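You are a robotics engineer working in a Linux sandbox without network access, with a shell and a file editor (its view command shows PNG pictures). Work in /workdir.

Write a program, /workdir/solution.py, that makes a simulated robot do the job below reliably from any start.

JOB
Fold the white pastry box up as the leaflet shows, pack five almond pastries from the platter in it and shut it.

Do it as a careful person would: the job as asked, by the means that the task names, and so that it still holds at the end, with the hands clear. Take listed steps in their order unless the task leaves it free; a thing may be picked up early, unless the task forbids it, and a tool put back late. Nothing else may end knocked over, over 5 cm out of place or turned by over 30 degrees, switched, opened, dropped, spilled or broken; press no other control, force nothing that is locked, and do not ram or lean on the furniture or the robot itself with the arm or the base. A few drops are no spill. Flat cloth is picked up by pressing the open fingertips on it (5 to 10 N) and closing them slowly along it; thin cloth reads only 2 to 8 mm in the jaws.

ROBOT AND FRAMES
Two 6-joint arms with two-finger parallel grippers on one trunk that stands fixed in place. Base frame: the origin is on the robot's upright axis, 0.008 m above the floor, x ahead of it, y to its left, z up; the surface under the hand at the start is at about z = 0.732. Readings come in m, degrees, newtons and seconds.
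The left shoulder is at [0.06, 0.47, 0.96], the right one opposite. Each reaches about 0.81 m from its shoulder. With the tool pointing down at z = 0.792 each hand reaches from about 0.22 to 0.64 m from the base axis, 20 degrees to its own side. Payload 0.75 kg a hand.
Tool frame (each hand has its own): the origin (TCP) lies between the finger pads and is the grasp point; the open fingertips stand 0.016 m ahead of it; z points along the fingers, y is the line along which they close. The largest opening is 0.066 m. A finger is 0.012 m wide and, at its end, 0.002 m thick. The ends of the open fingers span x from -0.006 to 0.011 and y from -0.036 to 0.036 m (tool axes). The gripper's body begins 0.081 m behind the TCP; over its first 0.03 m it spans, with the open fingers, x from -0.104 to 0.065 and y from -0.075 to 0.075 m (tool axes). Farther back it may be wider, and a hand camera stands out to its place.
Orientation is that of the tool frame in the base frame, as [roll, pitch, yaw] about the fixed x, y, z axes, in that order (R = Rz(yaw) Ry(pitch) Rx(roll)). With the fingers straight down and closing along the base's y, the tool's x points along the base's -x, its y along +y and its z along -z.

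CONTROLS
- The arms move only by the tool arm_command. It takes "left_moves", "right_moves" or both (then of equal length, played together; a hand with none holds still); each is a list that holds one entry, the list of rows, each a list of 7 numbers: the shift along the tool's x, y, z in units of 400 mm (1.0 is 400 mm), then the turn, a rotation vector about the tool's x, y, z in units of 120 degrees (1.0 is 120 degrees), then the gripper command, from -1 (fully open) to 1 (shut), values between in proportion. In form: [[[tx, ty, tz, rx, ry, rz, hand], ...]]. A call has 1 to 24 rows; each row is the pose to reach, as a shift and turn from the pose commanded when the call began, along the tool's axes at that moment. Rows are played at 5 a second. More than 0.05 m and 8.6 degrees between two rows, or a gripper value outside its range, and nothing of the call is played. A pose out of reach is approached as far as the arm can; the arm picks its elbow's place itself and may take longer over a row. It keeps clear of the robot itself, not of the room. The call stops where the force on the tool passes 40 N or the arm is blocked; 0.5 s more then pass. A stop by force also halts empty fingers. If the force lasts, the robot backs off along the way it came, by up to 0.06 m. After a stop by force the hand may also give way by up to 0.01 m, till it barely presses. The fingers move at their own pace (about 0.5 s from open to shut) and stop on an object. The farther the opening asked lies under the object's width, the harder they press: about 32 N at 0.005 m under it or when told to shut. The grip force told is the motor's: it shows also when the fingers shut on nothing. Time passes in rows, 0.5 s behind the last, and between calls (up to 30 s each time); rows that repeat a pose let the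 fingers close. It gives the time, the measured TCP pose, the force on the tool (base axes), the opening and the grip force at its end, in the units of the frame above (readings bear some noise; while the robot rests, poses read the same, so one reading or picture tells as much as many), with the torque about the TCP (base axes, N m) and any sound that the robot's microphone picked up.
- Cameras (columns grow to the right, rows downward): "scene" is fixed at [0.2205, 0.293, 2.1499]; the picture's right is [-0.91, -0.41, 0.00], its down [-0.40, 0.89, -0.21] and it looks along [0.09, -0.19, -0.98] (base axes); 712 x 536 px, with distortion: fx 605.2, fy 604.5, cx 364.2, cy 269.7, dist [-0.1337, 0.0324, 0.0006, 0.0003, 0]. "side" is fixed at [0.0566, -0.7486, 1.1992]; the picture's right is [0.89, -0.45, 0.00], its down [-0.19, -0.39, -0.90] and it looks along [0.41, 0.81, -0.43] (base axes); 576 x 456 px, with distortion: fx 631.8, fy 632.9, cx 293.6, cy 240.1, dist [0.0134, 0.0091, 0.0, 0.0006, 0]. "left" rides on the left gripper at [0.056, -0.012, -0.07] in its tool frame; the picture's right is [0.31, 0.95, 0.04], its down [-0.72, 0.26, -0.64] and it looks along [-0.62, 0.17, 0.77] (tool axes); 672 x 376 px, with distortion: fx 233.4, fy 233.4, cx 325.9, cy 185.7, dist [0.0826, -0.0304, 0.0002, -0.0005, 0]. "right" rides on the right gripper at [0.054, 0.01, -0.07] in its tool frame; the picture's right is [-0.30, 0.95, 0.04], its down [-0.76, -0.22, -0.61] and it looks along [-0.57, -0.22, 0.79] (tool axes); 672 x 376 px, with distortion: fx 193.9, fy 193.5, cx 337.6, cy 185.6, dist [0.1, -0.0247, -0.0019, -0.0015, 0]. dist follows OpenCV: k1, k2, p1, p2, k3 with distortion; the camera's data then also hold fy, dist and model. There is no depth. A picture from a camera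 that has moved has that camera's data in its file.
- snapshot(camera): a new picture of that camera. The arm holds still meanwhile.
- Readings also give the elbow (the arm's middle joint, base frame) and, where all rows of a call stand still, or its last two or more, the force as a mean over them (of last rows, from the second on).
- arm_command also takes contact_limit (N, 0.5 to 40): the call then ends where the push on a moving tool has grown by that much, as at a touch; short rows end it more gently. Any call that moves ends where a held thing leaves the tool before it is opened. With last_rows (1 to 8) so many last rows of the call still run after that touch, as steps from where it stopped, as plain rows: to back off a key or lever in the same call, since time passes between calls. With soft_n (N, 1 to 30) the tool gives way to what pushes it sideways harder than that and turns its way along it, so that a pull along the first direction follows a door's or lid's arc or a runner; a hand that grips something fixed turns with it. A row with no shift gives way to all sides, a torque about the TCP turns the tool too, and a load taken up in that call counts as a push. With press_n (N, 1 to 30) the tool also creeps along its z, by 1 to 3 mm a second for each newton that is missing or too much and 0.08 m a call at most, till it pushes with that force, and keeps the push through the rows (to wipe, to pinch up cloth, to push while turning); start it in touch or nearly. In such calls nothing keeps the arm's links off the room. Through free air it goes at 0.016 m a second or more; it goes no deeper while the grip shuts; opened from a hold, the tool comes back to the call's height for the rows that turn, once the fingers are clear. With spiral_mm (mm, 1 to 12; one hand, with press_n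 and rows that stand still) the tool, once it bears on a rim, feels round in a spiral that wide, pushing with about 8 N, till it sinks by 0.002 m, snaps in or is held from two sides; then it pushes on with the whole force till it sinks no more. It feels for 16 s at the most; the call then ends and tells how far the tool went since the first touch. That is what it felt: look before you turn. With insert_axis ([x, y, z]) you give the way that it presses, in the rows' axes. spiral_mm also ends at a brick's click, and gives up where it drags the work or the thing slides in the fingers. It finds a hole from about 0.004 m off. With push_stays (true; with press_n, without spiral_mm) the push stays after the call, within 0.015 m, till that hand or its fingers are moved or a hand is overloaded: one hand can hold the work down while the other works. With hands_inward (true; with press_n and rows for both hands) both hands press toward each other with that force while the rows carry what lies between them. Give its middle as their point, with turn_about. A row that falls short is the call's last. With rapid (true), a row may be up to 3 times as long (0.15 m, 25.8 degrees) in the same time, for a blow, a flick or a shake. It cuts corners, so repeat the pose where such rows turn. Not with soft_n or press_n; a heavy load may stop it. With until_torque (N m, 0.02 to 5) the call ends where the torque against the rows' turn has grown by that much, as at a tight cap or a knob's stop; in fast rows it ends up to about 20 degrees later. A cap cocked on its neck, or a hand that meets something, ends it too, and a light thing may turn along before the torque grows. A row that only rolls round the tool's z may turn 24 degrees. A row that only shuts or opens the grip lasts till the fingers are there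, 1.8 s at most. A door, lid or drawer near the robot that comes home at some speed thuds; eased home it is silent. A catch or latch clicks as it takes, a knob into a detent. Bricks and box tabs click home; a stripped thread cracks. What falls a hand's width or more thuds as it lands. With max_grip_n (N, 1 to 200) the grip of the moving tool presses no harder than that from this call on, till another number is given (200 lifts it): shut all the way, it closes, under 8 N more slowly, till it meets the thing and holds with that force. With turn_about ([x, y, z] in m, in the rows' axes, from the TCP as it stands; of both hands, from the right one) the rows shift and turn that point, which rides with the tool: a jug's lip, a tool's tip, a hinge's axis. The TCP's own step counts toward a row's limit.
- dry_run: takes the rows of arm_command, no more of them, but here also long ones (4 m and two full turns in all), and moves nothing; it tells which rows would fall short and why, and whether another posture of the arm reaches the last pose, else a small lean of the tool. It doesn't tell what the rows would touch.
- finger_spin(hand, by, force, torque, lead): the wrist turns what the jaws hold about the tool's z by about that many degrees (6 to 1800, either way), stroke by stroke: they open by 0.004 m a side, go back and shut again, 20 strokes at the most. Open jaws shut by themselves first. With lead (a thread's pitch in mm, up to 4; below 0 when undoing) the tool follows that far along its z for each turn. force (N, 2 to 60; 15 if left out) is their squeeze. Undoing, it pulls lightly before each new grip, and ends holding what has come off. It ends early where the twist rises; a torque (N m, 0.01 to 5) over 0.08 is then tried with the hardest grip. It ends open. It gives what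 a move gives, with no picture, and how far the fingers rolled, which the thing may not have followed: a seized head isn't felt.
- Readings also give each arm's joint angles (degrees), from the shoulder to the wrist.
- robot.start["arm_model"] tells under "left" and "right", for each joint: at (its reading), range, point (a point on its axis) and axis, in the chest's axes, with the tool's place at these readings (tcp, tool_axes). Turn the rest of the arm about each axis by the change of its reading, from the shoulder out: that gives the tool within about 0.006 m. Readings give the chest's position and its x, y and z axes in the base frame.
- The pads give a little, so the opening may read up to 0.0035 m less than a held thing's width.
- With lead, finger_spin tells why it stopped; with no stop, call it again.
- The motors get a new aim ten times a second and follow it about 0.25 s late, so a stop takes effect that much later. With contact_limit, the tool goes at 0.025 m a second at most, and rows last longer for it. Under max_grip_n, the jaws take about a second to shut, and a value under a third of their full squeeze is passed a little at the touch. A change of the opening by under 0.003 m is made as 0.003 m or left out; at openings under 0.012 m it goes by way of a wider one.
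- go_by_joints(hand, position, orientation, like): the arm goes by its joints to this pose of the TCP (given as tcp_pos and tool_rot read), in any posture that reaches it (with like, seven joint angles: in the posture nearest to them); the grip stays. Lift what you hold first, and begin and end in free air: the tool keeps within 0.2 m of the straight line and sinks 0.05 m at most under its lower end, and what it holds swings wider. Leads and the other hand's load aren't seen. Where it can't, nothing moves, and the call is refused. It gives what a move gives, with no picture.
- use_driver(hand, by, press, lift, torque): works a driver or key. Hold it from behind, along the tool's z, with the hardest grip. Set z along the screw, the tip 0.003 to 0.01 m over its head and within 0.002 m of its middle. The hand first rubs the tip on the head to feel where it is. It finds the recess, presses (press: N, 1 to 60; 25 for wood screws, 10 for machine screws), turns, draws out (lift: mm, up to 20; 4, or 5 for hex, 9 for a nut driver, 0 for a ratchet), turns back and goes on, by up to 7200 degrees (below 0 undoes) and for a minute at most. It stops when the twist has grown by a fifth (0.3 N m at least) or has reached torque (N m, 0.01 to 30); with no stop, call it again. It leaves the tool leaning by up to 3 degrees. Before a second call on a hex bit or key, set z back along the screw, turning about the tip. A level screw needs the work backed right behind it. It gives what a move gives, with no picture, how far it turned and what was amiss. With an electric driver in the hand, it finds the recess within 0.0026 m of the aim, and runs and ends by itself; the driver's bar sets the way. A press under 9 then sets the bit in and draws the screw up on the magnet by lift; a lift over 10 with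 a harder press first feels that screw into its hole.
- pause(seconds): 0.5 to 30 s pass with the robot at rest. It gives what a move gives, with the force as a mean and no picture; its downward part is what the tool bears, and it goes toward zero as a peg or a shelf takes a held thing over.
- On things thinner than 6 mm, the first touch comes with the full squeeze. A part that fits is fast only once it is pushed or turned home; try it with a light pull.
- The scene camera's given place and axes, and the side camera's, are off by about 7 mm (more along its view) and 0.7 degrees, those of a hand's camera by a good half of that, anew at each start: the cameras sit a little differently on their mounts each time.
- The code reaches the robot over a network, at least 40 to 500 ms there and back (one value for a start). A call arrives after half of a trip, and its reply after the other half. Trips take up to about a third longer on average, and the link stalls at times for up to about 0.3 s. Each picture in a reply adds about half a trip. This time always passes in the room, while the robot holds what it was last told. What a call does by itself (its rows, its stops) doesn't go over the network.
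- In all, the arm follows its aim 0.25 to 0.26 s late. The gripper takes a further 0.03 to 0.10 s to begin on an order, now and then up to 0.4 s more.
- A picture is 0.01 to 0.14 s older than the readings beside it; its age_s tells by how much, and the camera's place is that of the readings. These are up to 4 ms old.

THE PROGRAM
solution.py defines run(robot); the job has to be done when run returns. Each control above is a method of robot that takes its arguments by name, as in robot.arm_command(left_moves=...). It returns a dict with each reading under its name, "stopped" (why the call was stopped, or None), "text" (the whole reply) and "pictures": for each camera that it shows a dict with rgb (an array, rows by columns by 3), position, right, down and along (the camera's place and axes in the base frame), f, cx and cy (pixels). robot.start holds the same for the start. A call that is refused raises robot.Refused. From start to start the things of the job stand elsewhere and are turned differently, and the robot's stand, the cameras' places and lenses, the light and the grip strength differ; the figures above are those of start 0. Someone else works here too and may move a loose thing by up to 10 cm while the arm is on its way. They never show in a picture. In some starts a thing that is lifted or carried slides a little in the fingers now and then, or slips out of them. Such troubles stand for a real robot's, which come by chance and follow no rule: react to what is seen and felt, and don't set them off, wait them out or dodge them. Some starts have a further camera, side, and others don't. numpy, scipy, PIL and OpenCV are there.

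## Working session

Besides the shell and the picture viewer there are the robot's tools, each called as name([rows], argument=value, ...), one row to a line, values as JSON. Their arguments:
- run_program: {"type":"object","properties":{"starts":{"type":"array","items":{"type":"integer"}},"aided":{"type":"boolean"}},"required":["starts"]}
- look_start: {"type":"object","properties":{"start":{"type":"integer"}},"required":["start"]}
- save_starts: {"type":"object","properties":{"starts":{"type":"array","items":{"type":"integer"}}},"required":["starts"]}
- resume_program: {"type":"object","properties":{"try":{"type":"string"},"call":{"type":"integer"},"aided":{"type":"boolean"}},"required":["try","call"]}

Start 0 reads:
time_s: 0.0
left_tcp_pos: [0.344, 0.0841, 1.0069]
left_tool_rot: [179.2, -0.5, 179.9]
left_ft_force: [0.1, -0.3, 0.5]
left_torque: [-0.03, -0.02, -0.01]
left_finger_gap: 0.066
left_finger_force: 0.0
left_joint angles: [53.7, 25.4, 0.0, 64.4, 0.0, 91.2, 53.6]
left_elbow: [0.168, 0.3229, 1.205]
right_tcp_pos: [0.4103, -0.3592, 0.9973]
right_tool_rot: [-179.8, -0.8, -179.9]
right_ft_force: [-1.0, -0.5, 0.0]
right_torque: [0.02, -0.03, 0.01]
right_finger_gap: 0.066
right_finger_force: 0.0
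right_joint angles: [17.5, 3.2, 0.0, 98.2, 0.0, 79.5, 17.4]
right_elbow: [0.1322, -0.4472, 1.256]
chest position: [0.0001, 0.0001, 0.9601]
chest axes: [[1.0, 0.0, 0.0], [0.0, 1.0, 0.0], [0.0, 0.0, 1.0]]
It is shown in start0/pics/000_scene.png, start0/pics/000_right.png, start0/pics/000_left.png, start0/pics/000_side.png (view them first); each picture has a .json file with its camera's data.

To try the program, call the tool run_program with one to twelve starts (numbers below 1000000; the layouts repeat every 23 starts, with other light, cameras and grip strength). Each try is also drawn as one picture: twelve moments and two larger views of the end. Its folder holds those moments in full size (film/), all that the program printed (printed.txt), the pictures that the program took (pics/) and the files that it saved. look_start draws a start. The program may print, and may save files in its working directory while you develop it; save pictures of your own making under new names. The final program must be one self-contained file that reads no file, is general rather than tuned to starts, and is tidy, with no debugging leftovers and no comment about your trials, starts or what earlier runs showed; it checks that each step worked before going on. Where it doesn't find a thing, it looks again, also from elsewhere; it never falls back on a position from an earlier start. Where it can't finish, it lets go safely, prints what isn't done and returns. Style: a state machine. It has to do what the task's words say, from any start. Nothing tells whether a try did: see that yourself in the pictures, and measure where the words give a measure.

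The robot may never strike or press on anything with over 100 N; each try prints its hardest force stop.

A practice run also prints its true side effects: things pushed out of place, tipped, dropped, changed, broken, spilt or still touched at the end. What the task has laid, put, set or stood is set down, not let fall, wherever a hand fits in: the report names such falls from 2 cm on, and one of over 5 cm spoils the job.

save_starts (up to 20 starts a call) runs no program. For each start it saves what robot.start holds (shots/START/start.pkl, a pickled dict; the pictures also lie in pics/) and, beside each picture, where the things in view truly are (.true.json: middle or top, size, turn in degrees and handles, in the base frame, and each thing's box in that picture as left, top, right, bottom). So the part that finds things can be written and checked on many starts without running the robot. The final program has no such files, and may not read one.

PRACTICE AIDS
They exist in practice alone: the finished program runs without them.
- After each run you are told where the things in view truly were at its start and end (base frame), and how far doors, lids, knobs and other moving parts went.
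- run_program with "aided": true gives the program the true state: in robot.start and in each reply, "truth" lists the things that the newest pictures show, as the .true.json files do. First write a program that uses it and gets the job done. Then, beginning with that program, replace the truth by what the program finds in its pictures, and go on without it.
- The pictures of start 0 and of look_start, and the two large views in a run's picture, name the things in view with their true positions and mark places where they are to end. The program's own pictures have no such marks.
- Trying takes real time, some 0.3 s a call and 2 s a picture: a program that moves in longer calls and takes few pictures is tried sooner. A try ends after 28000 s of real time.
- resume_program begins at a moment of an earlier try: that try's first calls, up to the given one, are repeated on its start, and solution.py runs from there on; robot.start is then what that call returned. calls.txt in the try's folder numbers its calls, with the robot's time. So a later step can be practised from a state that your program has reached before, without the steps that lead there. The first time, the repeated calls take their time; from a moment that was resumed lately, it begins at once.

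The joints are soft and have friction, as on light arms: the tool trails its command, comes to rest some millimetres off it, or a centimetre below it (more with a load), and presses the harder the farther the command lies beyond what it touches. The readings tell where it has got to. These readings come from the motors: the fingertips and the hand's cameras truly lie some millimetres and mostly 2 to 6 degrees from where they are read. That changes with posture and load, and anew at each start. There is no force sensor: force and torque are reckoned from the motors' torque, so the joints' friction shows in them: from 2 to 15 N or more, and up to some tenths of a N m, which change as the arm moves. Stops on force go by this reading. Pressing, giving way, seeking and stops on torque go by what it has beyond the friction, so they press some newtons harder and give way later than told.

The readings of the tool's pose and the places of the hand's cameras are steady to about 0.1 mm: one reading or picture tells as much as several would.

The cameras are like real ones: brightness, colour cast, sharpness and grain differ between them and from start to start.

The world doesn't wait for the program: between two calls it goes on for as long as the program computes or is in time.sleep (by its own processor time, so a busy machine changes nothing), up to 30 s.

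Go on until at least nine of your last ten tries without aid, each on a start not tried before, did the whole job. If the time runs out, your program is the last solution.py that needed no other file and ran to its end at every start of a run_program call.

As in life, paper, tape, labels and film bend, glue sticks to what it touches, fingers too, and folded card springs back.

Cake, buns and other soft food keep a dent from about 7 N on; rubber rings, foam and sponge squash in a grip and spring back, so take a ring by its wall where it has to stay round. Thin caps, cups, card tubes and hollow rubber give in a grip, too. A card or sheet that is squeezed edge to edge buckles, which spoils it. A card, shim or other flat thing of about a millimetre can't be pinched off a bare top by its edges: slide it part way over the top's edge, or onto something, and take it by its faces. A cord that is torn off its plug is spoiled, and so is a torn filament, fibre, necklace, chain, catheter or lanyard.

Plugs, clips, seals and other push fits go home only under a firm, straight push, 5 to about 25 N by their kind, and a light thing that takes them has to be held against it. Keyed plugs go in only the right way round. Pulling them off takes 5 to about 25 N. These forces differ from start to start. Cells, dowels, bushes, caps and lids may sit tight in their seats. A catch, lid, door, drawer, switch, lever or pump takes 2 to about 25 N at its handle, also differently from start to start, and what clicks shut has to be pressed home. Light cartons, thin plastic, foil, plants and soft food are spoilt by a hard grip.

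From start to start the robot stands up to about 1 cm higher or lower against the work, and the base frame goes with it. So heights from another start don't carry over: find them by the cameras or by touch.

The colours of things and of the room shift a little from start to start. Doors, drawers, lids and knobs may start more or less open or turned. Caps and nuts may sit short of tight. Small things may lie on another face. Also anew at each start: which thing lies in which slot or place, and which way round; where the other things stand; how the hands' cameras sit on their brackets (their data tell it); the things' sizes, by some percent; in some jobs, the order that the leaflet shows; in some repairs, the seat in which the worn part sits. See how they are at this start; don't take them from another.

```bash
cd /workdir && ls -laR . | head -50 && cat start0/pics/*.json && nproc && free -g
```

```text
.:
total 16
drwxr-xr-x  4 agent agent 4096 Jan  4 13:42 .
drwxr-xr-x 22 root  root  4096 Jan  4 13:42 ..
drwxr-xr-x  2 agent agent 4096 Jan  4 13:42 pics
drwxr-xr-x  3 agent agent 4096 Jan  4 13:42 start0

./pics:
total 8
drwxr-xr-x 2 agent agent 4096 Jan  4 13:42 .
drwxr-xr-x 4 agent agent 4096 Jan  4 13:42 ..

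./start0:
total 12
drwxr-xr-x 3 agent agent 4096 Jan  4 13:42 .
drwxr-xr-x 4 agent agent 4096 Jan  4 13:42 ..
drwxr-xr-x 2 agent agent 4096 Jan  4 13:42 pics

./start0/pics:
total 1628
drwxr-xr-x 2 agent agent   4096 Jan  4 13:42 .
drwxr-xr-x 3 agent agent   4096 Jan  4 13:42 ..
-rw-r--r-- 1 agent agent    278 Jan  1  1970 000_left.json
-rw-r--r-- 1 agent agent 347032 Jan  1  1970 000_left.png
-rw-r--r-- 1 agent agent    274 Jan  1  1970 000_right.json
-rw-r--r-- 1 agent agent 345673 Jan  1  1970 000_right.png
-rw-r--r-- 1 agent agent    275 Jan  1  1970 000_scene.json
-rw-r--r-- 1 agent agent 495765 Jan  1  1970 000_scene.png
-rw-r--r-- 1 agent agent    271 Jan  1  1970 000_side.json
-rw-r--r-- 1 agent agent 445009 Jan  1  1970 000_side.png
{"position": [0.2878, 0.0715, 1.0781], "right": [-0.3083, 0.9511, -0.0206], "down": [0.7278, 0.2497, 0.6388], "along": [0.6126, 0.1819, -0.7691], "f": 233.4, "cx": 325.9, "cy": 185.7, "fy": 233.4, "dist": [0.0826, -0.0304, 0.0002, -0.0005, 0], "model": "radial", "age_s": 0.099}{"position": [0.3565, -0.35, 1.0671], "right": [0.3035, 0.9515, -0.0494], "down": [0.7738, -0.2159, 0.5955], "along": [0.556, -0.219, -0.8018], "f": 193.9, "cx": 337.6, "cy": 185.6, "fy": 193.5, "dist": [0.1, -0.0247, -0.0019, -0.0015, 0], "model": "radial", "age_s": 0.089}{"position": [0.2205, 0.293, 2.1499], "right": [-0.9132, -0.4076, 0.0], "down": [-0.3984, 0.8926, -0.2113], "along": [0.0861, -0.193, -0.9774], "f": 605.2, "cx": 364.2, "cy": 269.7, "fy": 604.5, "dist": [-0.1337, 0.0324, 0.0006, 0.0003, 0], "model": "radial", "age_s": 0.099}{"position": [0.0566, -0.7486, 1.1992], "right": [0.8926, -0.4509, 0.0], "down": [-0.1946, -0.3852, -0.9021], "along": [0.4068, 0.8052, -0.4315], "f": 631.8, "cx": 293.6, "cy": 240.1, "fy": 632.9, "dist": [0.0134, 0.0091,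 0.0, 0.0006, 0], "model": "radial", "age_s": 0.1}2
               total        used        free      shared  buff/cache   available
Mem:               3           0           3           0           0           3
Swap:              0           0           0
```

View /workdir/start0/pics/000_scene.png

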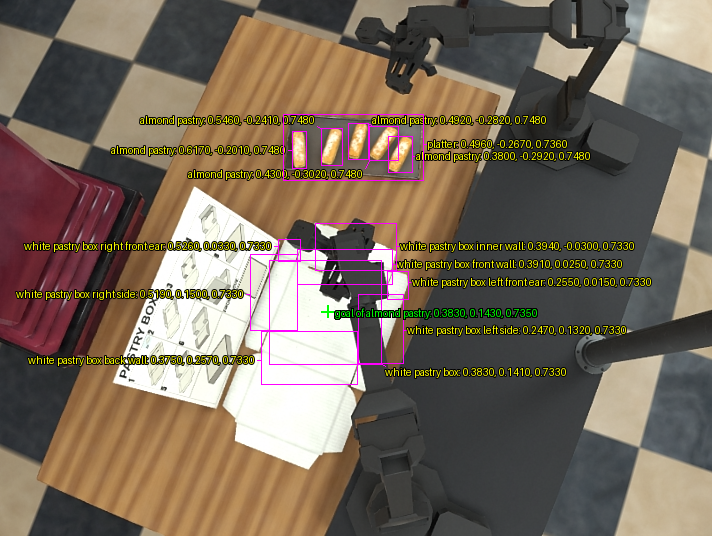

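View /workdir/start0/pics/000_right.png

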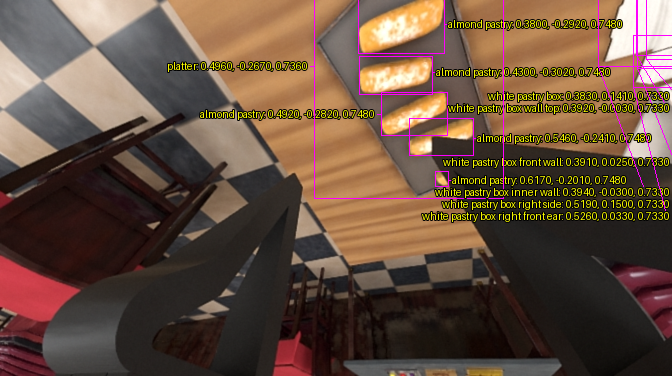

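View /workdir/start0/pics/000_left.png

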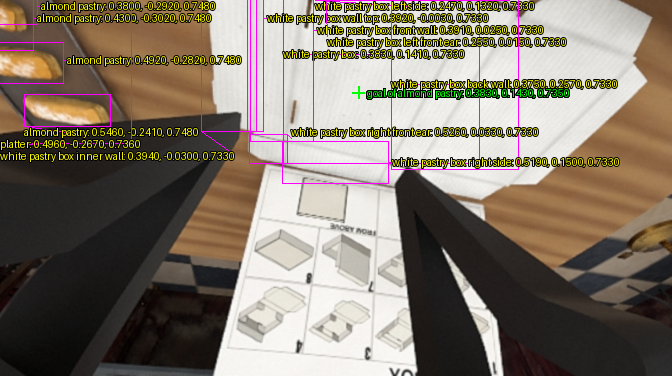

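View /workdir/start0/pics/000_side.png

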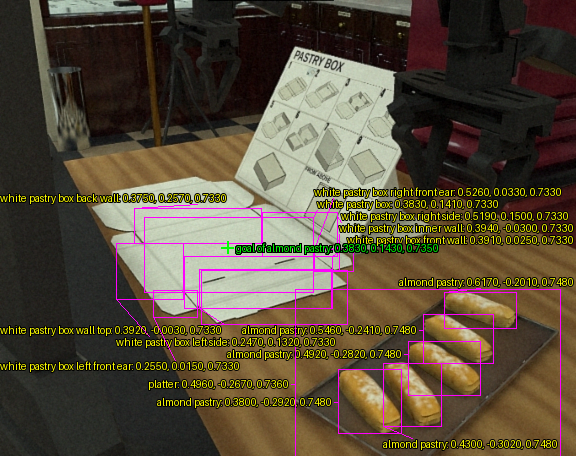

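save_starts(starts=[0,1,2,3,4,5,6,7,8,9,10,11])

```text
shots/0: start.pkl, pics/000_scene.true.json, pics/000_right.true.json, pics/000_left.true.json, pics/000_side.true.json
shots/1: start.pkl, pics/000_scene.true.json, pics/000_right.true.json, pics/000_left.true.json, pics/000_side.true.json
shots/2: start.pkl, pics/000_scene.true.json, pics/000_right.true.json, pics/000_left.true.json, pics/000_side.true.json
shots/3: start.pkl, pics/000_scene.true.json, pics/000_right.true.json, pics/000_left.true.json, pics/000_side.true.json
shots/4: start.pkl, pics/000_scene.true.json, pics/000_right.true.json, pics/000_left.true.json, pics/000_side.true.json
shots/5: start.pkl, pics/000_scene.true.json, pics/000_right.true.json, pics/000_left.true.json, pics/000_side.true.json
shots/6: start.pkl, pics/000_scene.true.json, pics/000_right.true.json, pics/000_left.true.json, pics/000_side.true.json
shots/7: start.pkl, pics/000_scene.true.json, pics/000_right.true.json, pics/000_left.true.json, pics/000_side.true.json
shots/8: start.pkl, pics/000_scene.true.json, pics/000_right.true.json, pics/000_left.true.json, pics/000_side.true.json
shots/9: start.pkl, pics/000_scene.true.json, pics/000_right.true.json, pics/000_left.true.json, pics/000_side.true.json
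shots/10: start.pkl, pics/000_scene.true.json, pics/000_right.true.json, pics/000_left.true.json, pics/000_side.true.json
shots/11: start.pkl, pics/000_scene.true.json, pics/000_right.true.json, pics/000_left.true.json, pics/000_side.true.json
```

```bash
cd /workdir && ls -R shots/0 && cat shots/0/pics/000_scene.true.json && python3 -c "
import pickle
d=pickle.load(open('shots/0/start.pkl','rb'))
for k,v in d.items():
    if k=='pictures':
        for c,p in v.items():
            print(c,{kk:(vv if kk!='rgb' else vv.shape) for kk,vv in p.items()})
    else: print(k,':',v)
"; python3 --version; pip list 2>/dev/null
```

```text
shots/0:
pics
start.pkl

shots/0/pics:
000_left.json
000_left.png
000_left.true.json
000_right.json
000_right.png
000_right.true.json
000_scene.json
000_scene.png
000_scene.true.json
000_side.json
000_side.png
000_side.true.json
{"time_s": 0.0, "things": [{"name": "white pastry box", "centre": [0.383, 0.141, 0.733], "size": [0.223, 0.183, 0.003], "yaw": 4.0, "tilt": 0, "foot_top_z": [0.732, 0.735], "box": [269, 260, 381, 364]}, {"name": "almond pastry", "centre": [0.38, -0.292, 0.748], "size": [0.092, 0.032, 0.025], "yaw": 89.0, "tilt": 0, "foot_top_z": [0.735, 0.761], "box": [388, 136, 412, 172]}, {"name": "white pastry box inside", "top": [0.383, 0.143, 0.735], "size": [0.196, 0.146], "yaw": 4.0}, {"name": "almond pastry", "centre": [0.617, -0.201, 0.748], "size": [0.092, 0.032, 0.025], "yaw": -63.0, "tilt": 0, "foot_top_z": [0.735, 0.761], "box": [292, 131, 306, 168]}, {"name": "almond pastry", "centre": [0.546, -0.241, 0.748], "size": [0.092, 0.032, 0.025], "yaw": -82.0, "tilt": 0, "foot_top_z": [0.735, 0.761], "box": [321, 128, 342, 165]}, {"name": "almond pastry", "centre": [0.492, -0.282, 0.748], "size": [0.092, 0.032, 0.025], "yaw": -80.0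, "tilt": 0, "foot_top_z": [0.735, 0.761], "box": [348, 123, 368, 159]}, {"name": "almond pastry", "centre": [0.43, -0.302, 0.748], "size": [0.092, 0.032, 0.025], "yaw": -100.0, "tilt": 0, "foot_top_z": [0.735, 0.761], "box": [369, 126, 398, 160]}, {"name": "white pastry box front wall", "centre": [0.391, 0.025, 0.733], "moves": "turns", "axis": [-1.0, -0.07, 0.0], "pivot": [0.389, 0.05, 0.733], "now": -0.0, "shut_open": [90.0, 0.0], "box": [297, 249, 392, 284]}, {"name": "white pastry box wall top", "centre": [0.392, -0.003, 0.733], "moves": "turns", "axis": [-1.0, -0.07, 0.0], "pivot": [0.392, 0.001, 0.733], "now": -0.0, "shut_open": [90.0, 0.0]}, {"name": "platter", "centre": [0.496, -0.267, 0.736], "size": [0.153, 0.34, 0.009], "yaw": 110.0, "tilt": 0, "foot_top_z": [0.732, 0.741], "box": [283, 114, 423, 180]}, {"name": "white pastry box left side", "centre": [0.247, 0.132, 0.733], "moves": "turns", "axis": [-0.07, 1.0, 0.0], "pivot": [0.272, 0.134, 0.733], "now": 0.0, "shut_open": [90.0, 0.0], "box": [358, 294, 403, 363]}, {"name": "white pastry box left front ear", "centre": [0.255, 0.015, 0.733], "handles": [[0.266, -0.007, 0.733]], "moves": "turns", "axis": [-1.0, -0.07, 0.0], "pivot": [0.252, 0.044, 0.733], "now": -0.0, "shut_open": [90.0, 0.0], "box": [387, 271, 408, 299]}, {"name": "white pastry box inner wall", "centre": [0.394, -0.03, 0.733], "handles": [[0.395, -0.046, 0.733]], "moves": "turns", "axis": [-1.0, -0.07, 0.0], "pivot": [0.393, -0.006, 0.733], "now": -0.0, "shut_open": [90.0, 0.0], "box": [315, 223, 396, 270]}, {"name": "white pastry box back wall", "centre": [0.375, 0.257, 0.733], "moves": "turns", "axis": [1.0, 0.07, 0.0], "pivot": [0.377, 0.233, 0.733], "now": -0.0, "shut_open": [90.0, 0.0], "box": [261, 331, 357, 384]}, {"name": "white pastry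 box right side", "centre": [0.519, 0.15, 0.733], "moves": "turns", "axis": [0.07, -1.0, 0.0], "pivot": [0.494, 0.149, 0.733], "now": 0.0, "shut_open": [90.0, 0.0], "box": [250, 254, 297, 330]}, {"name": "white pastry box right front ear", "centre": [0.526, 0.033, 0.733], "handles": [[0.524, 0.01, 0.733]], "moves": "turns", "axis": [-1.0, -0.07, 0.0], "pivot": [0.525, 0.062, 0.733], "now": -0.0, "shut_open": [90.0, 0.0], "box": [278, 239, 300, 261]}]}stopped : None
text : time_s: 0.0
left_tcp_pos: [0.344, 0.0841, 1.0069]
left_tool_rot: [179.2, -0.5, 179.9]
left_ft_force: [0.1, -0.3, 0.5]
left_torque: [-0.03, -0.02, -0.01]
left_finger_gap: 0.066
left_finger_force: 0.0
left_joint angles: [53.7, 25.4, 0.0, 64.4, 0.0, 91.2, 53.6]
left_elbow: [0.168, 0.3229, 1.205]
right_tcp_pos: [0.4103, -0.3592, 0.9973]
right_tool_rot: [-179.8, -0.8, -179.9]
right_ft_force: [-1.0, -0.5, 0.0]
right_torque: [0.02, -0.03, 0.01]
right_finger_gap: 0.066
right_finger_force: 0.0
right_joint angles: [17.5, 3.2, 0.0, 98.2, 0.0, 79.5, 17.4]
right_elbow: [0.1322, -0.4472, 1.256]
chest position: [0.0001, 0.0001, 0.9601]
chest axes: [[1.0, 0.0, 0.0], [0.0, 1.0, 0.0], [0.0, 0.0, 1.0]]
time_s : 0.0
left_tcp_pos : [0.344, 0.0841, 1.0069]
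left_tool_rot : [179.2, -0.5, 179.9]
left_ft_force : [0.1, -0.3, 0.5]
left_torque : [-0.03, -0.02, -0.01]
left_finger_gap : 0.066
left_finger_force : 0.0
left_joint angles : [53.7, 25.4, 0.0, 64.4, 0.0, 91.2, 53.6]
left_elbow : [0.168, 0.3229, 1.205]
right_tcp_pos : [0.4103, -0.3592, 0.9973]
right_tool_rot : [-179.8, -0.8, -179.9]
right_ft_force : [-1.0, -0.5, 0.0]
right_torque : [0.02, -0.03, 0.01]
right_finger_gap : 0.066
right_finger_force : 0.0
right_joint angles : [17.5, 3.2, 0.0, 98.2, 0.0, 79.5, 17.4]
right_elbow : [0.1322, -0.4472, 1.256]
chest position : [0.0001, 0.0001, 0.9601]
chest axes : [[1.0, 0.0, 0.0], [0.0, 1.0, 0.0], [0.0, 0.0, 1.0]]
scene {'position': array([0.2205, 0.293 , 2.1499]), 'right': array([-0.9132, -0.4076,  0.    ]), 'down': array([-0.3984,  0.8926, -0.2113]), 'along': array([ 0.0861, -0.193 , -0.9774]), 'f': 605.2, 'cx': 364.2, 'cy': 269.7, 'fy': 604.5, 'dist': array([-0.1337,  0.0324,  0.0006,  0.0003,  0.    ]), 'model': 'radial', 'age_s': 0.099, 'rgb': (536, 712, 3)}
right {'position': array([ 0.3565, -0.35  ,  1.0671]), 'right': array([ 0.3035,  0.9515, -0.0494]), 'down': array([ 0.7738, -0.2159,  0.5955]), 'along': array([ 0.556 , -0.219 , -0.8018]), 'f': 193.9, 'cx': 337.6, 'cy': 185.6, 'fy': 193.5, 'dist': array([ 0.1   , -0.0247, -0.0019, -0.0015,  0.    ]), 'model': 'radial', 'age_s': 0.089, 'rgb': (376, 672, 3)}
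left {'position': array([0.2878, 0.0715, 1.0781]), 'right': array([-0.3083,  0.9511, -0.0206]), 'down': array([0.7278, 0.2497, 0.6388]), 'along': array([ 0.6126,  0.1819, -0.7691]), 'f': 233.4, 'cx': 325.9, 'cy': 185.7, 'fy': 233.4, 'dist': array([ 0.0826, -0.0304,  0.0002, -0.0005,  0.    ]), 'model': 'radial', 'age_s': 0.099, 'rgb': (376, 672, 3)}
side {'position': array([ 0.0566, -0.7486,  1.1992]), 'right': array([ 0.8926, -0.4509,  0.    ]), 'down': array([-0.1946, -0.3852, -0.9021]), 'along': array([ 0.4068,  0.8052, -0.4315]), 'f': 631.8, 'cx': 293.6, 'cy': 240.1, 'fy': 632.9, 'dist': array([0.0134, 0.0091, 0.    , 0.0006, 0.    ]), 'model': 'radial', 'age_s': 0.1, 'rgb': (456, 576, 3)}
arm_model : {'left': {'at': [53.68, 25.39, 0.0, 64.4, -0.02, 91.17, 53.56], 'range': [[-175.0, 175.0], [-104.0, 70.0], [0.0, 0.0], [2.0, 178.0], [-175.0, 175.0], [-105.0, 126.0], [-175.0, 175.0]], 'point': [[0.06, 0.47, -0.048], [0.06, 0.47, 0.0], [0.06, 0.47, 0.0], [0.1681, 0.323, 0.2455], [0.2865, 0.1619, 0.2462], [0.3458, 0.0813, 0.2466], [0.3448, 0.0827, 0.1418]], 'axis': [[0.0, 0.0, -1.0], [0.8057, 0.5923, 0.0], [0.0, 0.0, 0.0], [0.8057, 0.5923, 0.0], [-0.5923, 0.8057, -0.0036], [0.8057, 0.5923, 0.0003], [0.0097, -0.0137, 0.9999]], 'slides': [False, False, False, False, False, False, False], 'tcp': [0.3439, 0.084, 0.0468], 'tool_axes': [[-1.0, 0.0013, 0.0089], [0.0014, 0.9999, 0.0137], [-0.0089, 0.0137, -0.9999]]}, 'right': {'at': [17.53, 3.15, 0.0, 98.23, 0.02, 79.47, 17.43], 'range': [[-175.0, 175.0], [-104.0, 70.0], [0.0, 0.0], [2.0, 178.0], [-175.0, 175.0], [-105.0, 126.0], [-175.0, 175.0]], 'point': [[0.06, -0.47, -0.0481], [0.06, -0.47, 0.0], [0.06, -0.47, 0.0], [0.1324, -0.4471, 0.2963], [0.3194, -0.3881, 0.2568], [0.4129, -0.3585, 0.2371], [0.4114, -0.359, 0.1323]], 'axis':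 [[0.0, 0.0, 1.0], [-0.3013, 0.9535, 0.0], [0.0, 0.0, 0.0], [-0.3013, 0.9535, 0.0], [0.9348, 0.2953, -0.1973], [-0.3012, 0.9536, 0.0003], [-0.0142, -0.0042, -0.9999]], 'slides': [False, False, False, False, False, False, False], 'tcp': [0.4101, -0.3594, 0.0374], 'tool_axes': [[-0.9999, -0.001, 0.0135], [-0.001, 1.0, -0.0042], [-0.0135, -0.0042, -0.9999]]}}
Python 3.13.15
```

View /workdir/shots/0/pics/000_scene.png

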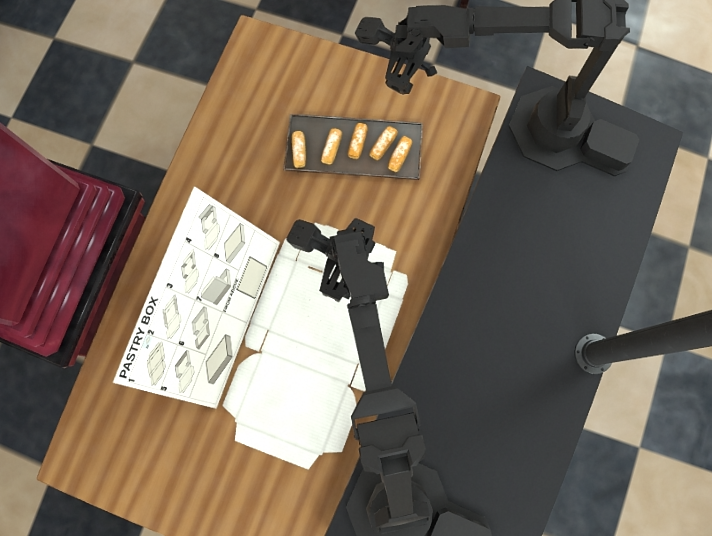

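```bash
cd /workdir && python3 -c "
import cv2, numpy as np
ims=[cv2.resize(cv2.imread(f'shots/{i}/pics/000_scene.png'),(712,536)) for i in range(12)]
for k in range(2):
    m=np.vstack([np.hstack(ims[k*6+r*3:k*6+r*3+3]) for r in range(2)])
    cv2.imwrite(f'pics/m{k}.png',m)
import json,pickle
for i in range(12):
    d=pickle.load(open(f'shots/{i}/start.pkl','rb'))
    print(i,{c:(p['rgb'].shape,p['f'],p['position'].tolist()) for c,p in d['pictures'].items() if c in('scene','side')}, d['left_tcp_pos'],d['right_tcp_pos'],d['chest position'])
    th={}
    for c in d['pictures']:
        for t in json.load(open(f'shots/{i}/pics/000_{c}.true.json'))['things']:
            th[(t['name'],tuple(t.get('centre',t.get('top'))))]=t
    for t in th.values():
        if t['name'] in('white pastry box','platter') or 'box' not in t['name'] and t['name']!='almond pastry': print('   ',t['name'],t['centre'],t['size'],t['yaw'])
    print('   ',sum(t['name']=='almond pastry' for t in th.values()),[t['size'] for t in th.values() if t['name']=='almond pastry'][0], sorted(set(t['name'][16:] for t in th.values() if 'box' in t['name'])))
"; python3 -c "
import numpy,scipy,cv2,PIL;print(numpy.__version__,scipy.__version__,cv2.__version__,PIL.__version__)
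import importlib
for m in ['matplotlib','mujoco','torch','sklearn','numba']:
    try: importlib.import_module(m);print(m,'yes')
    except Exception as e: print(m,'no')
"
```

```text
0 {'scene': ((536, 712, 3), 605.2, [0.2205, 0.293, 2.1499]), 'side': ((456, 576, 3), 631.8, [0.0566, -0.7486, 1.1992])} [0.344, 0.0841, 1.0069] [0.4103, -0.3592, 0.9973] [0.0001, 0.0001, 0.9601]
    white pastry box [0.383, 0.141, 0.733] [0.223, 0.183, 0.003] 4.0
    platter [0.496, -0.267, 0.736] [0.153, 0.34, 0.009] 110.0
    5 [0.092, 0.032, 0.025] ['', ' back wall', ' front wall', ' inner wall', ' inside', ' left front ear', ' left side', ' right front ear', ' right side', ' wall top']
1 {'scene': ((536, 712, 3), 549.6, [0.3991, 0.0561, 2.0515]), 'side': ((456, 576, 3), 619.4, [0.0032, -1.0182, 1.2856])} [0.3349, 0.1167, 1.0339] [0.3219, -0.7198, 0.972] [-0.0, 0.0001, 0.96]
    white pastry box [0.389, 0.234, 0.751] [0.223, 0.183, 0.003] 9.0
    5 [0.1, 0.035, 0.025] ['', ' back wall', ' front wall', ' inner wall', ' inside', ' left back ear', ' left front ear', ' left side', ' right front ear', ' right side', ' wall top']
2 {'scene': ((536, 712, 3), 664.6, [0.0533, 0.0796, 2.157]), 'side': ((456, 576, 3), 547.0, [0.2293, 1.0066, 1.1006])} [0.333, 0.1203, 1.0027] [0.3605, -0.212, 1.0291] [0.0, 0.0, 0.9601]
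    white pastry box [0.411, 0.2, 0.741] [0.223, 0.183, 0.003] 0.0
    platter [0.49, -0.202, 0.745] [0.152, 0.335, 0.011] 145.0
    5 [0.1, 0.035, 0.023] ['', ' back wall', ' front wall', ' inner wall', ' inside', ' left back ear', ' left front ear', ' left side', ' right front ear', ' wall top']
3 {'scene': ((536, 712, 3), 658.0, [0.0193, 0.1693, 2.1368]), 'side': ((456, 576, 3), 619.4, [0.1076, -0.6599, 1.2408])} [0.3327, 0.1211, 1.0518] [0.3326, -0.1207, 1.0524] [-0.0002, 0.0001, 0.96]
    white pastry box [0.468, 0.231, 0.737] [0.223, 0.183, 0.003] 21.0
    platter [0.467, -0.145, 0.74] [0.14, 0.316, 0.01] 84.0
    5 [0.102, 0.036, 0.025] ['', ' back wall', ' front wall', ' inner wall', ' inside', ' left back ear', ' left front ear', ' left lid wing', ' left side', ' wall top']
4 {'scene': ((536, 712, 3), 677.9, [0.0715, -0.0841, 1.9741]), 'side': ((456, 576, 3), 619.4, [0.0217, 1.2918, 1.4171])} [0.37, 0.1942, 0.9709] [0.3289, -0.7133, 0.9832] [0.0002, 0.0001, 0.96]
    white pastry box [0.452, 0.27, 0.733] [0.223, 0.183, 0.003] 10.0
    5 [0.106, 0.037, 0.023] ['', ' back wall', ' front wall', ' inner wall', ' inside', ' left back ear', ' left front ear', ' left side', ' right front ear', ' right side', ' wall top']
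5 {'scene': ((536, 712, 3), 557.0, [0.1773, 0.3893, 1.833]), 'side': ((456, 576, 3), 576.0, [0.1829, -0.7793, 1.2117])} [0.2691, 0.11, 1.0643] [0.3009, -0.1877, 1.0835] [-0.0, -0.0002, 0.9599]
    white pastry box [0.445, 0.221, 0.751] [0.223, 0.183, 0.003] -2.0
    platter [0.445, -0.207, 0.755] [0.141, 0.324, 0.01] 4.0
    5 [0.096, 0.033, 0.025] ['', ' back wall', ' front wall', ' inner wall', ' inside', ' left back ear', ' left front ear', ' left side', ' right front ear', ' wall top']
6 {'scene': ((536, 712, 3), 585.2, [0.2608, -0.0265, 1.7912]), 'side': ((456, 576, 3), 634.4, [0.441, -0.736, 1.2399])} [0.3926, 0.1443, 0.963] [0.3829, -0.2307, 1.0199] [0.0001, -0.0, 0.9597]
    white pastry box [0.418, 0.187, 0.738] [0.223, 0.183, 0.003] 16.0
    5 [0.102, 0.035, 0.022] ['', ' back wall', ' front wall', ' inner wall', ' inside', ' left back ear', ' left front ear', ' left side', ' right front ear', ' right side', ' wall top']
7 {'scene': ((536, 712, 3), 547.2, [-0.0811, -0.0826, 2.303]), 'side': ((456, 576, 3), 613.2, [0.0513, 1.2684, 1.5082])} [0.3964, 0.1329, 0.9666] [0.3241, -0.7213, 1.0534] [0.0001, -0.0001, 0.9601]
    white pastry box [0.444, 0.232, 0.741] [0.223, 0.183, 0.003] 12.0
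    5 [0.095, 0.033, 0.024] ['', ' back wall', ' front wall', ' inner wall', ' inside', ' left back ear', ' left front ear', ' left side', ' right front ear', ' right side', ' wall top']
8 {'scene': ((536, 712, 3), 523.9, [0.0846, 0.0226, 1.7588]), 'side': ((456, 576, 3), 520.2, [0.3599, -0.6845, 1.226])} [0.3371, 0.1114, 1.0292] [0.4174, -0.2215, 0.9902] [-0.0, -0.0, 0.9598]
    white pastry box [0.39, 0.177, 0.749] [0.223, 0.183, 0.003] 17.0
    platter [0.459, -0.155, 0.752] [0.14, 0.325, 0.009] 86.0
    5 [0.095, 0.033, 0.022] ['', ' back wall', ' front wall', ' inner wall', ' inside', ' left back ear', ' left front ear', ' left side', ' right side', ' wall top']
9 {'scene': ((536, 712, 3), 537.6, [0.1189, 0.1865, 1.8293]), 'side': ((456, 576, 3), 609.3, [0.1475, 0.9279, 1.0931])} [0.3533, 0.0232, 1.0209] [0.3864, -0.4036, 1.0811] [-0.0, -0.0, 0.96]
    white pastry box [0.339, 0.092, 0.748] [0.223, 0.183, 0.003] 8.0
    5 [0.096, 0.033, 0.025] ['', ' back wall', ' front wall', ' inner wall', ' inside', ' left front ear', ' left side', ' right back ear', ' right front ear', ' right side', ' wall top']
10 {'scene': ((536, 712, 3), 546.6, [0.1506, -0.114, 1.7461]), 'side': ((456, 576, 3), 531.7, [0.3036, 0.9267, 1.151])} [0.3469, 0.0715, 0.9945] [0.4015, -0.3331, 0.9758] [-0.0001, -0.0, 0.9601]
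    white pastry box [0.438, 0.107, 0.743] [0.223, 0.183, 0.003] 5.0
    platter [0.477, -0.264, 0.747] [0.142, 0.321, 0.011] -106.0
    5 [0.096, 0.033, 0.025] ['', ' back wall', ' front wall', ' inner wall', ' inside', ' left back ear', ' left front ear', ' left side', ' right side', ' wall top']
11 {'scene': ((536, 712, 3), 598.3, [0.0705, 0.0863, 1.7179]), 'side': ((456, 576, 3), 619.4, [0.2103, -0.7147, 1.042])} [0.3456, 0.0798, 1.0392] [0.357, -0.2191, 1.0601] [-0.0, -0.0002, 0.9599]
    white pastry box [0.401, 0.173, 0.734] [0.223, 0.183, 0.003] 5.0
    platter [0.516, -0.138, 0.737] [0.147, 0.343, 0.01] -52.0
    5 [0.097, 0.034, 0.023] ['', ' back wall', ' front wall', ' inner wall', ' inside', ' left back ear', ' left front ear', ' left side', ' right front ear', ' wall top']
2.3.5 1.16.1 4.12.0 12.3.0
matplotlib no
mujoco yes
torch no
sklearn no
numba no
```

View /workdir/pics/m0.png

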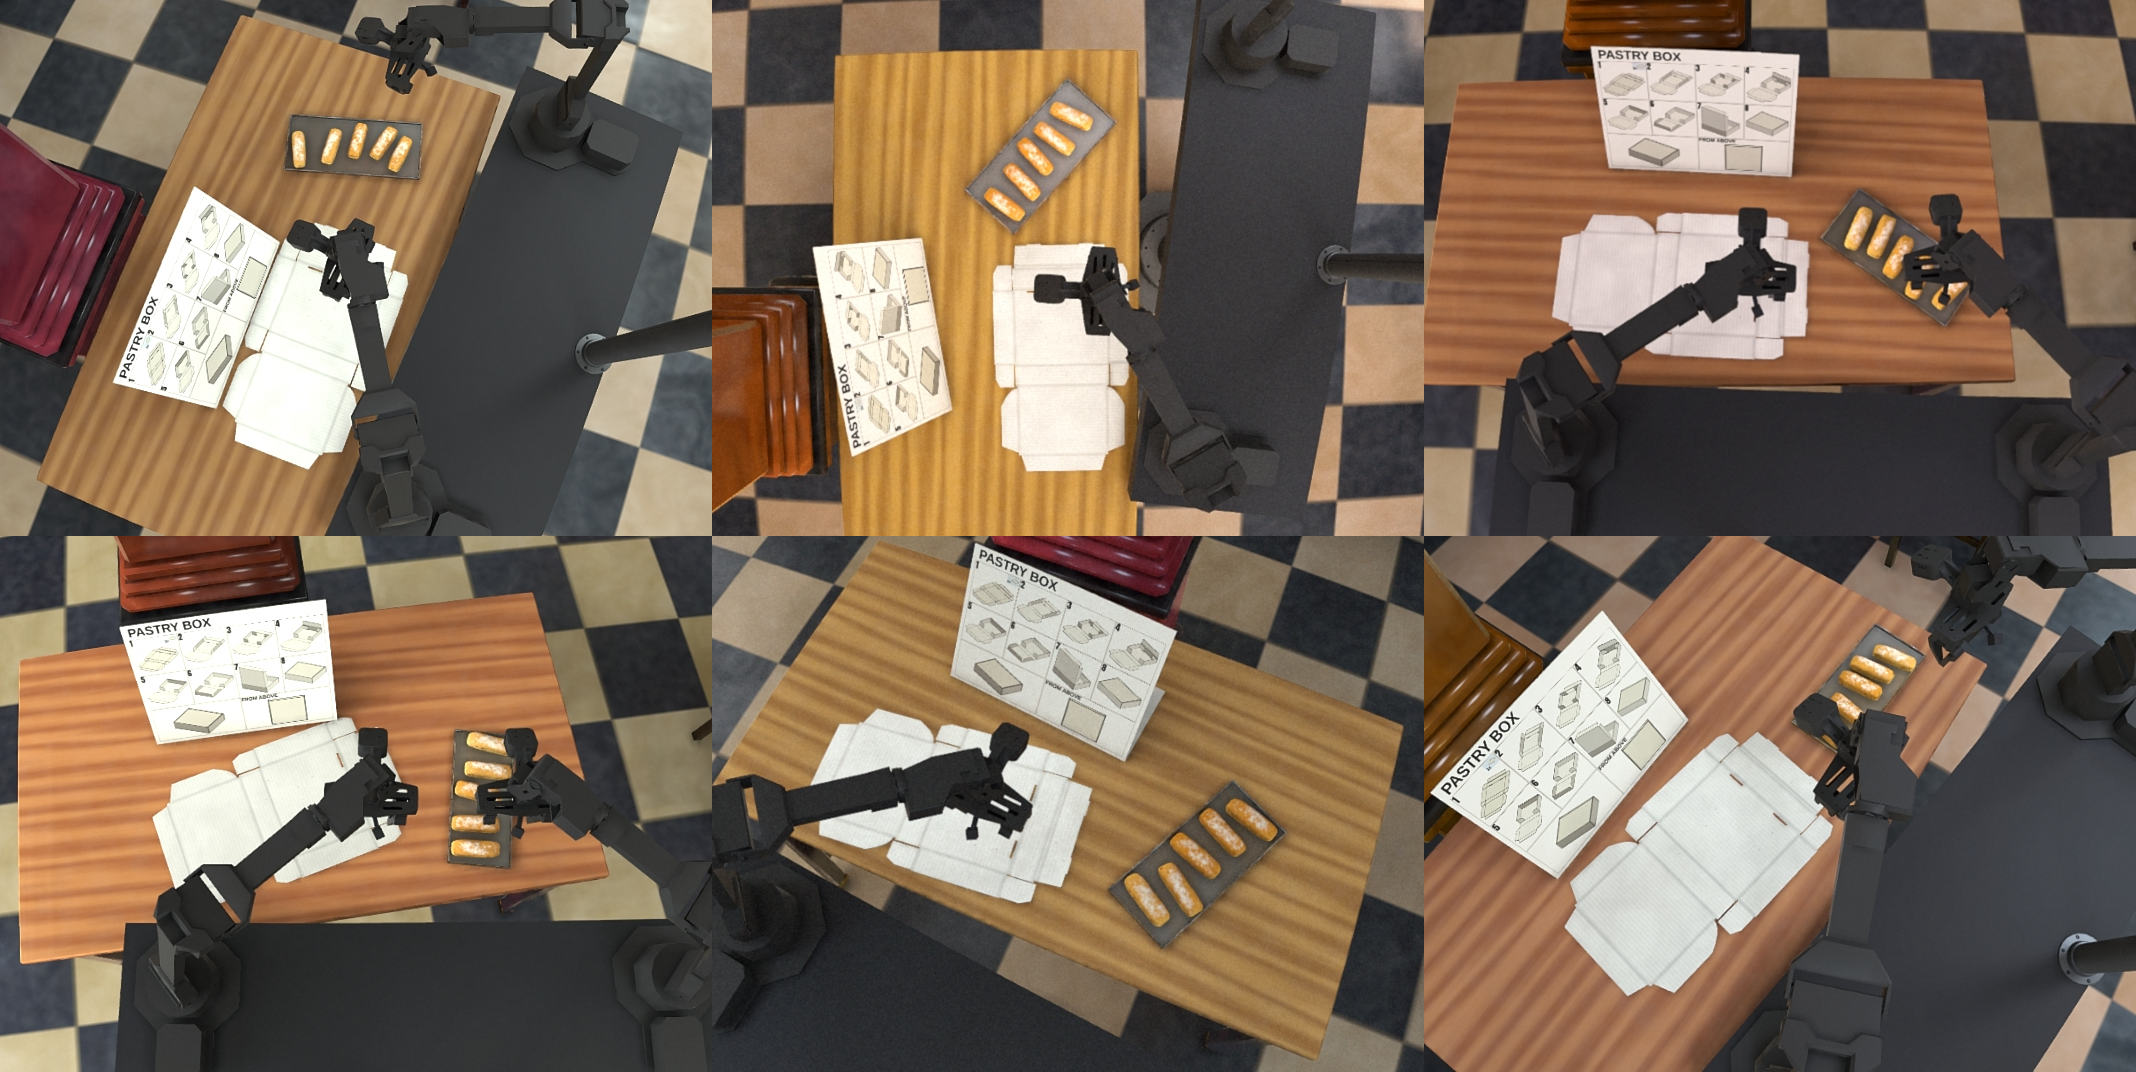

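View /workdir/pics/m1.png

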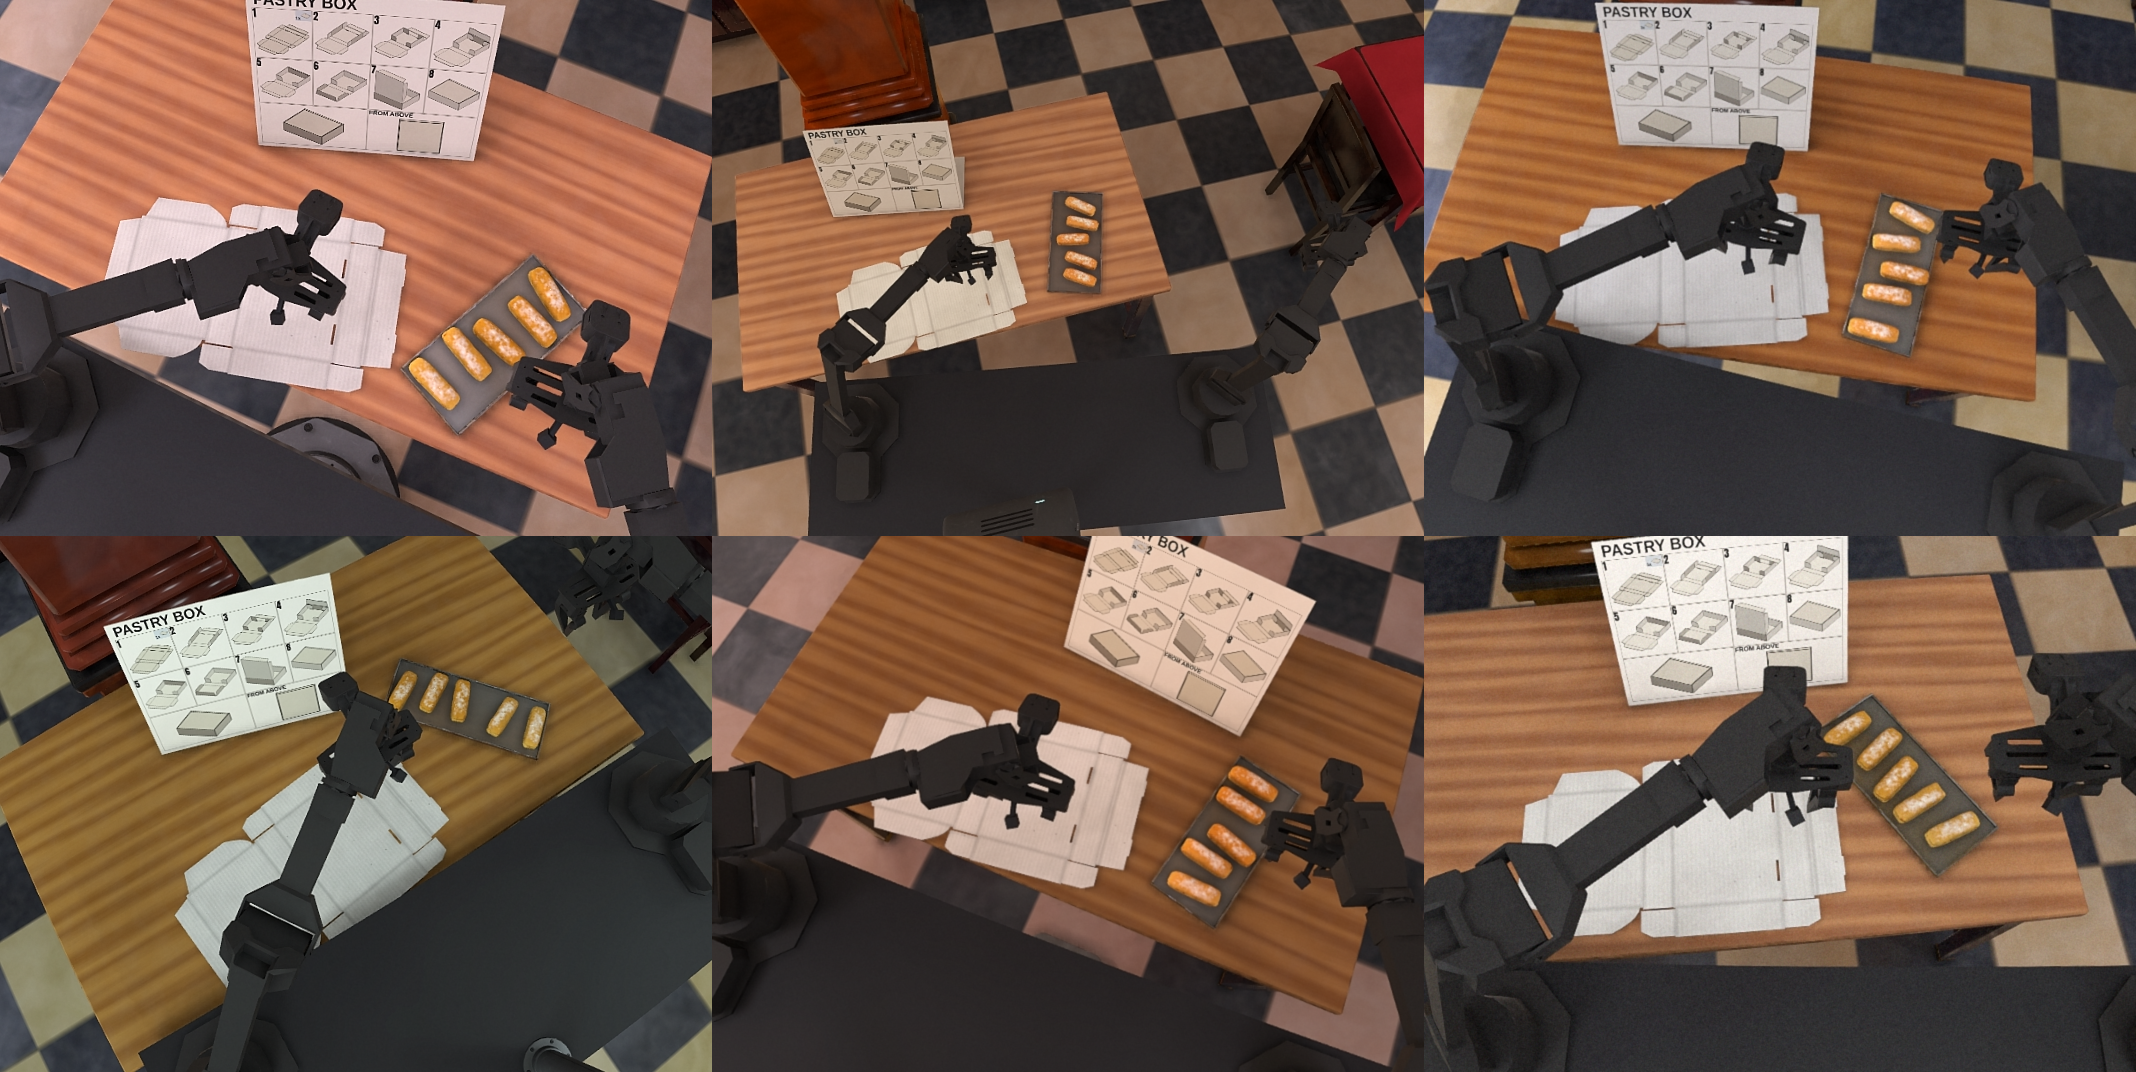

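```bash
cd /workdir && cat > solution.py <<'EOF'
import numpy as np, json, pickle
from scipy.spatial.transform import Rotation as Rot

def rpy(r): return Rot.from_euler('xyz', r, degrees=True).as_matrix()

class Arms:
    def __init__(s, robot):
        s.r=robot; s.last=robot.start
        s.p={h:np.array(robot.start[h+'_tcp_pos']) for h in('left','right')}
        s.R={h:rpy(robot.start[h+'_tool_rot']) for h in('left','right')}
        s.g={h:-1 for h in('left','right')}
    def go(s,h,p,R=None,g=None,**kw):
        R=s.R[h] if R is None else R
        g=s.g[h] if g is None else g
        d=s.R[h].T@(np.array(p)-s.p[h]); rv=Rot.from_matrix(s.R[h].T@R).as_rotvec(degrees=True)
        n=max(1,int(np.ceil(np.linalg.norm(d)/0.04)),int(np.ceil(np.linalg.norm(rv)/8)))
        rows=[list(d*k/n/0.4)+list(rv*k/n/120)+[g] for k in range(1,n+1)]
        o=s.r.arm_command(**{h+'_moves':[[[float(x) for x in r] for r in rows]]},**kw)
        s.p[h]=np.array(p,float);s.R[h]=R;s.g[h]=g;s.last=o
        print('GO',h,np.round(p,4),Rot.from_matrix(R).as_euler('xyz',degrees=True).round(1)); print(o['text']); print(list(o.keys()), list(o['pictures'].keys()))
        return o

def run(robot):
    a=Arms(robot)
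    D=np.diag([-1.,1,-1])
    a.go('left',[0.3,0.45,1.05],D)
    a.go('left',[0.12,0.8,1.05],D)
    o=robot.snapshot(camera='scene'); print(o['text']); 
    for t in o['truth']: print(t)
    o=robot.snapshot(camera='side')
    a.go('left',[0.3,0.45,1.05],D)
    Ry=lambda d:Rot.from_euler('y',d,degrees=True).as_matrix()
    a.go('left',[0.45,0.3,0.95],Ry(-20)@D,g=-1)
    robot.snapshot(camera='left')
    a.go('left',[0.55,0.3,0.98],Ry(-55)@D,g=-1)
    robot.snapshot(camera='left')
    a.go('left',[0.6,0.25,1.0],Ry(-70)@D,g=-1)
    robot.snapshot(camera='left')
    a.go('left',[0.42,0.2,0.9],D,g=1)
    robot.snapshot(camera='left')
    robot.snapshot(camera='side')
    print(robot.dry_run(left_moves=[[[0,0,0.2,0,0,0,1],[0,-2,0.2,0,0,0,1]]])['text'])
EOF
```

```text
(no output)
```

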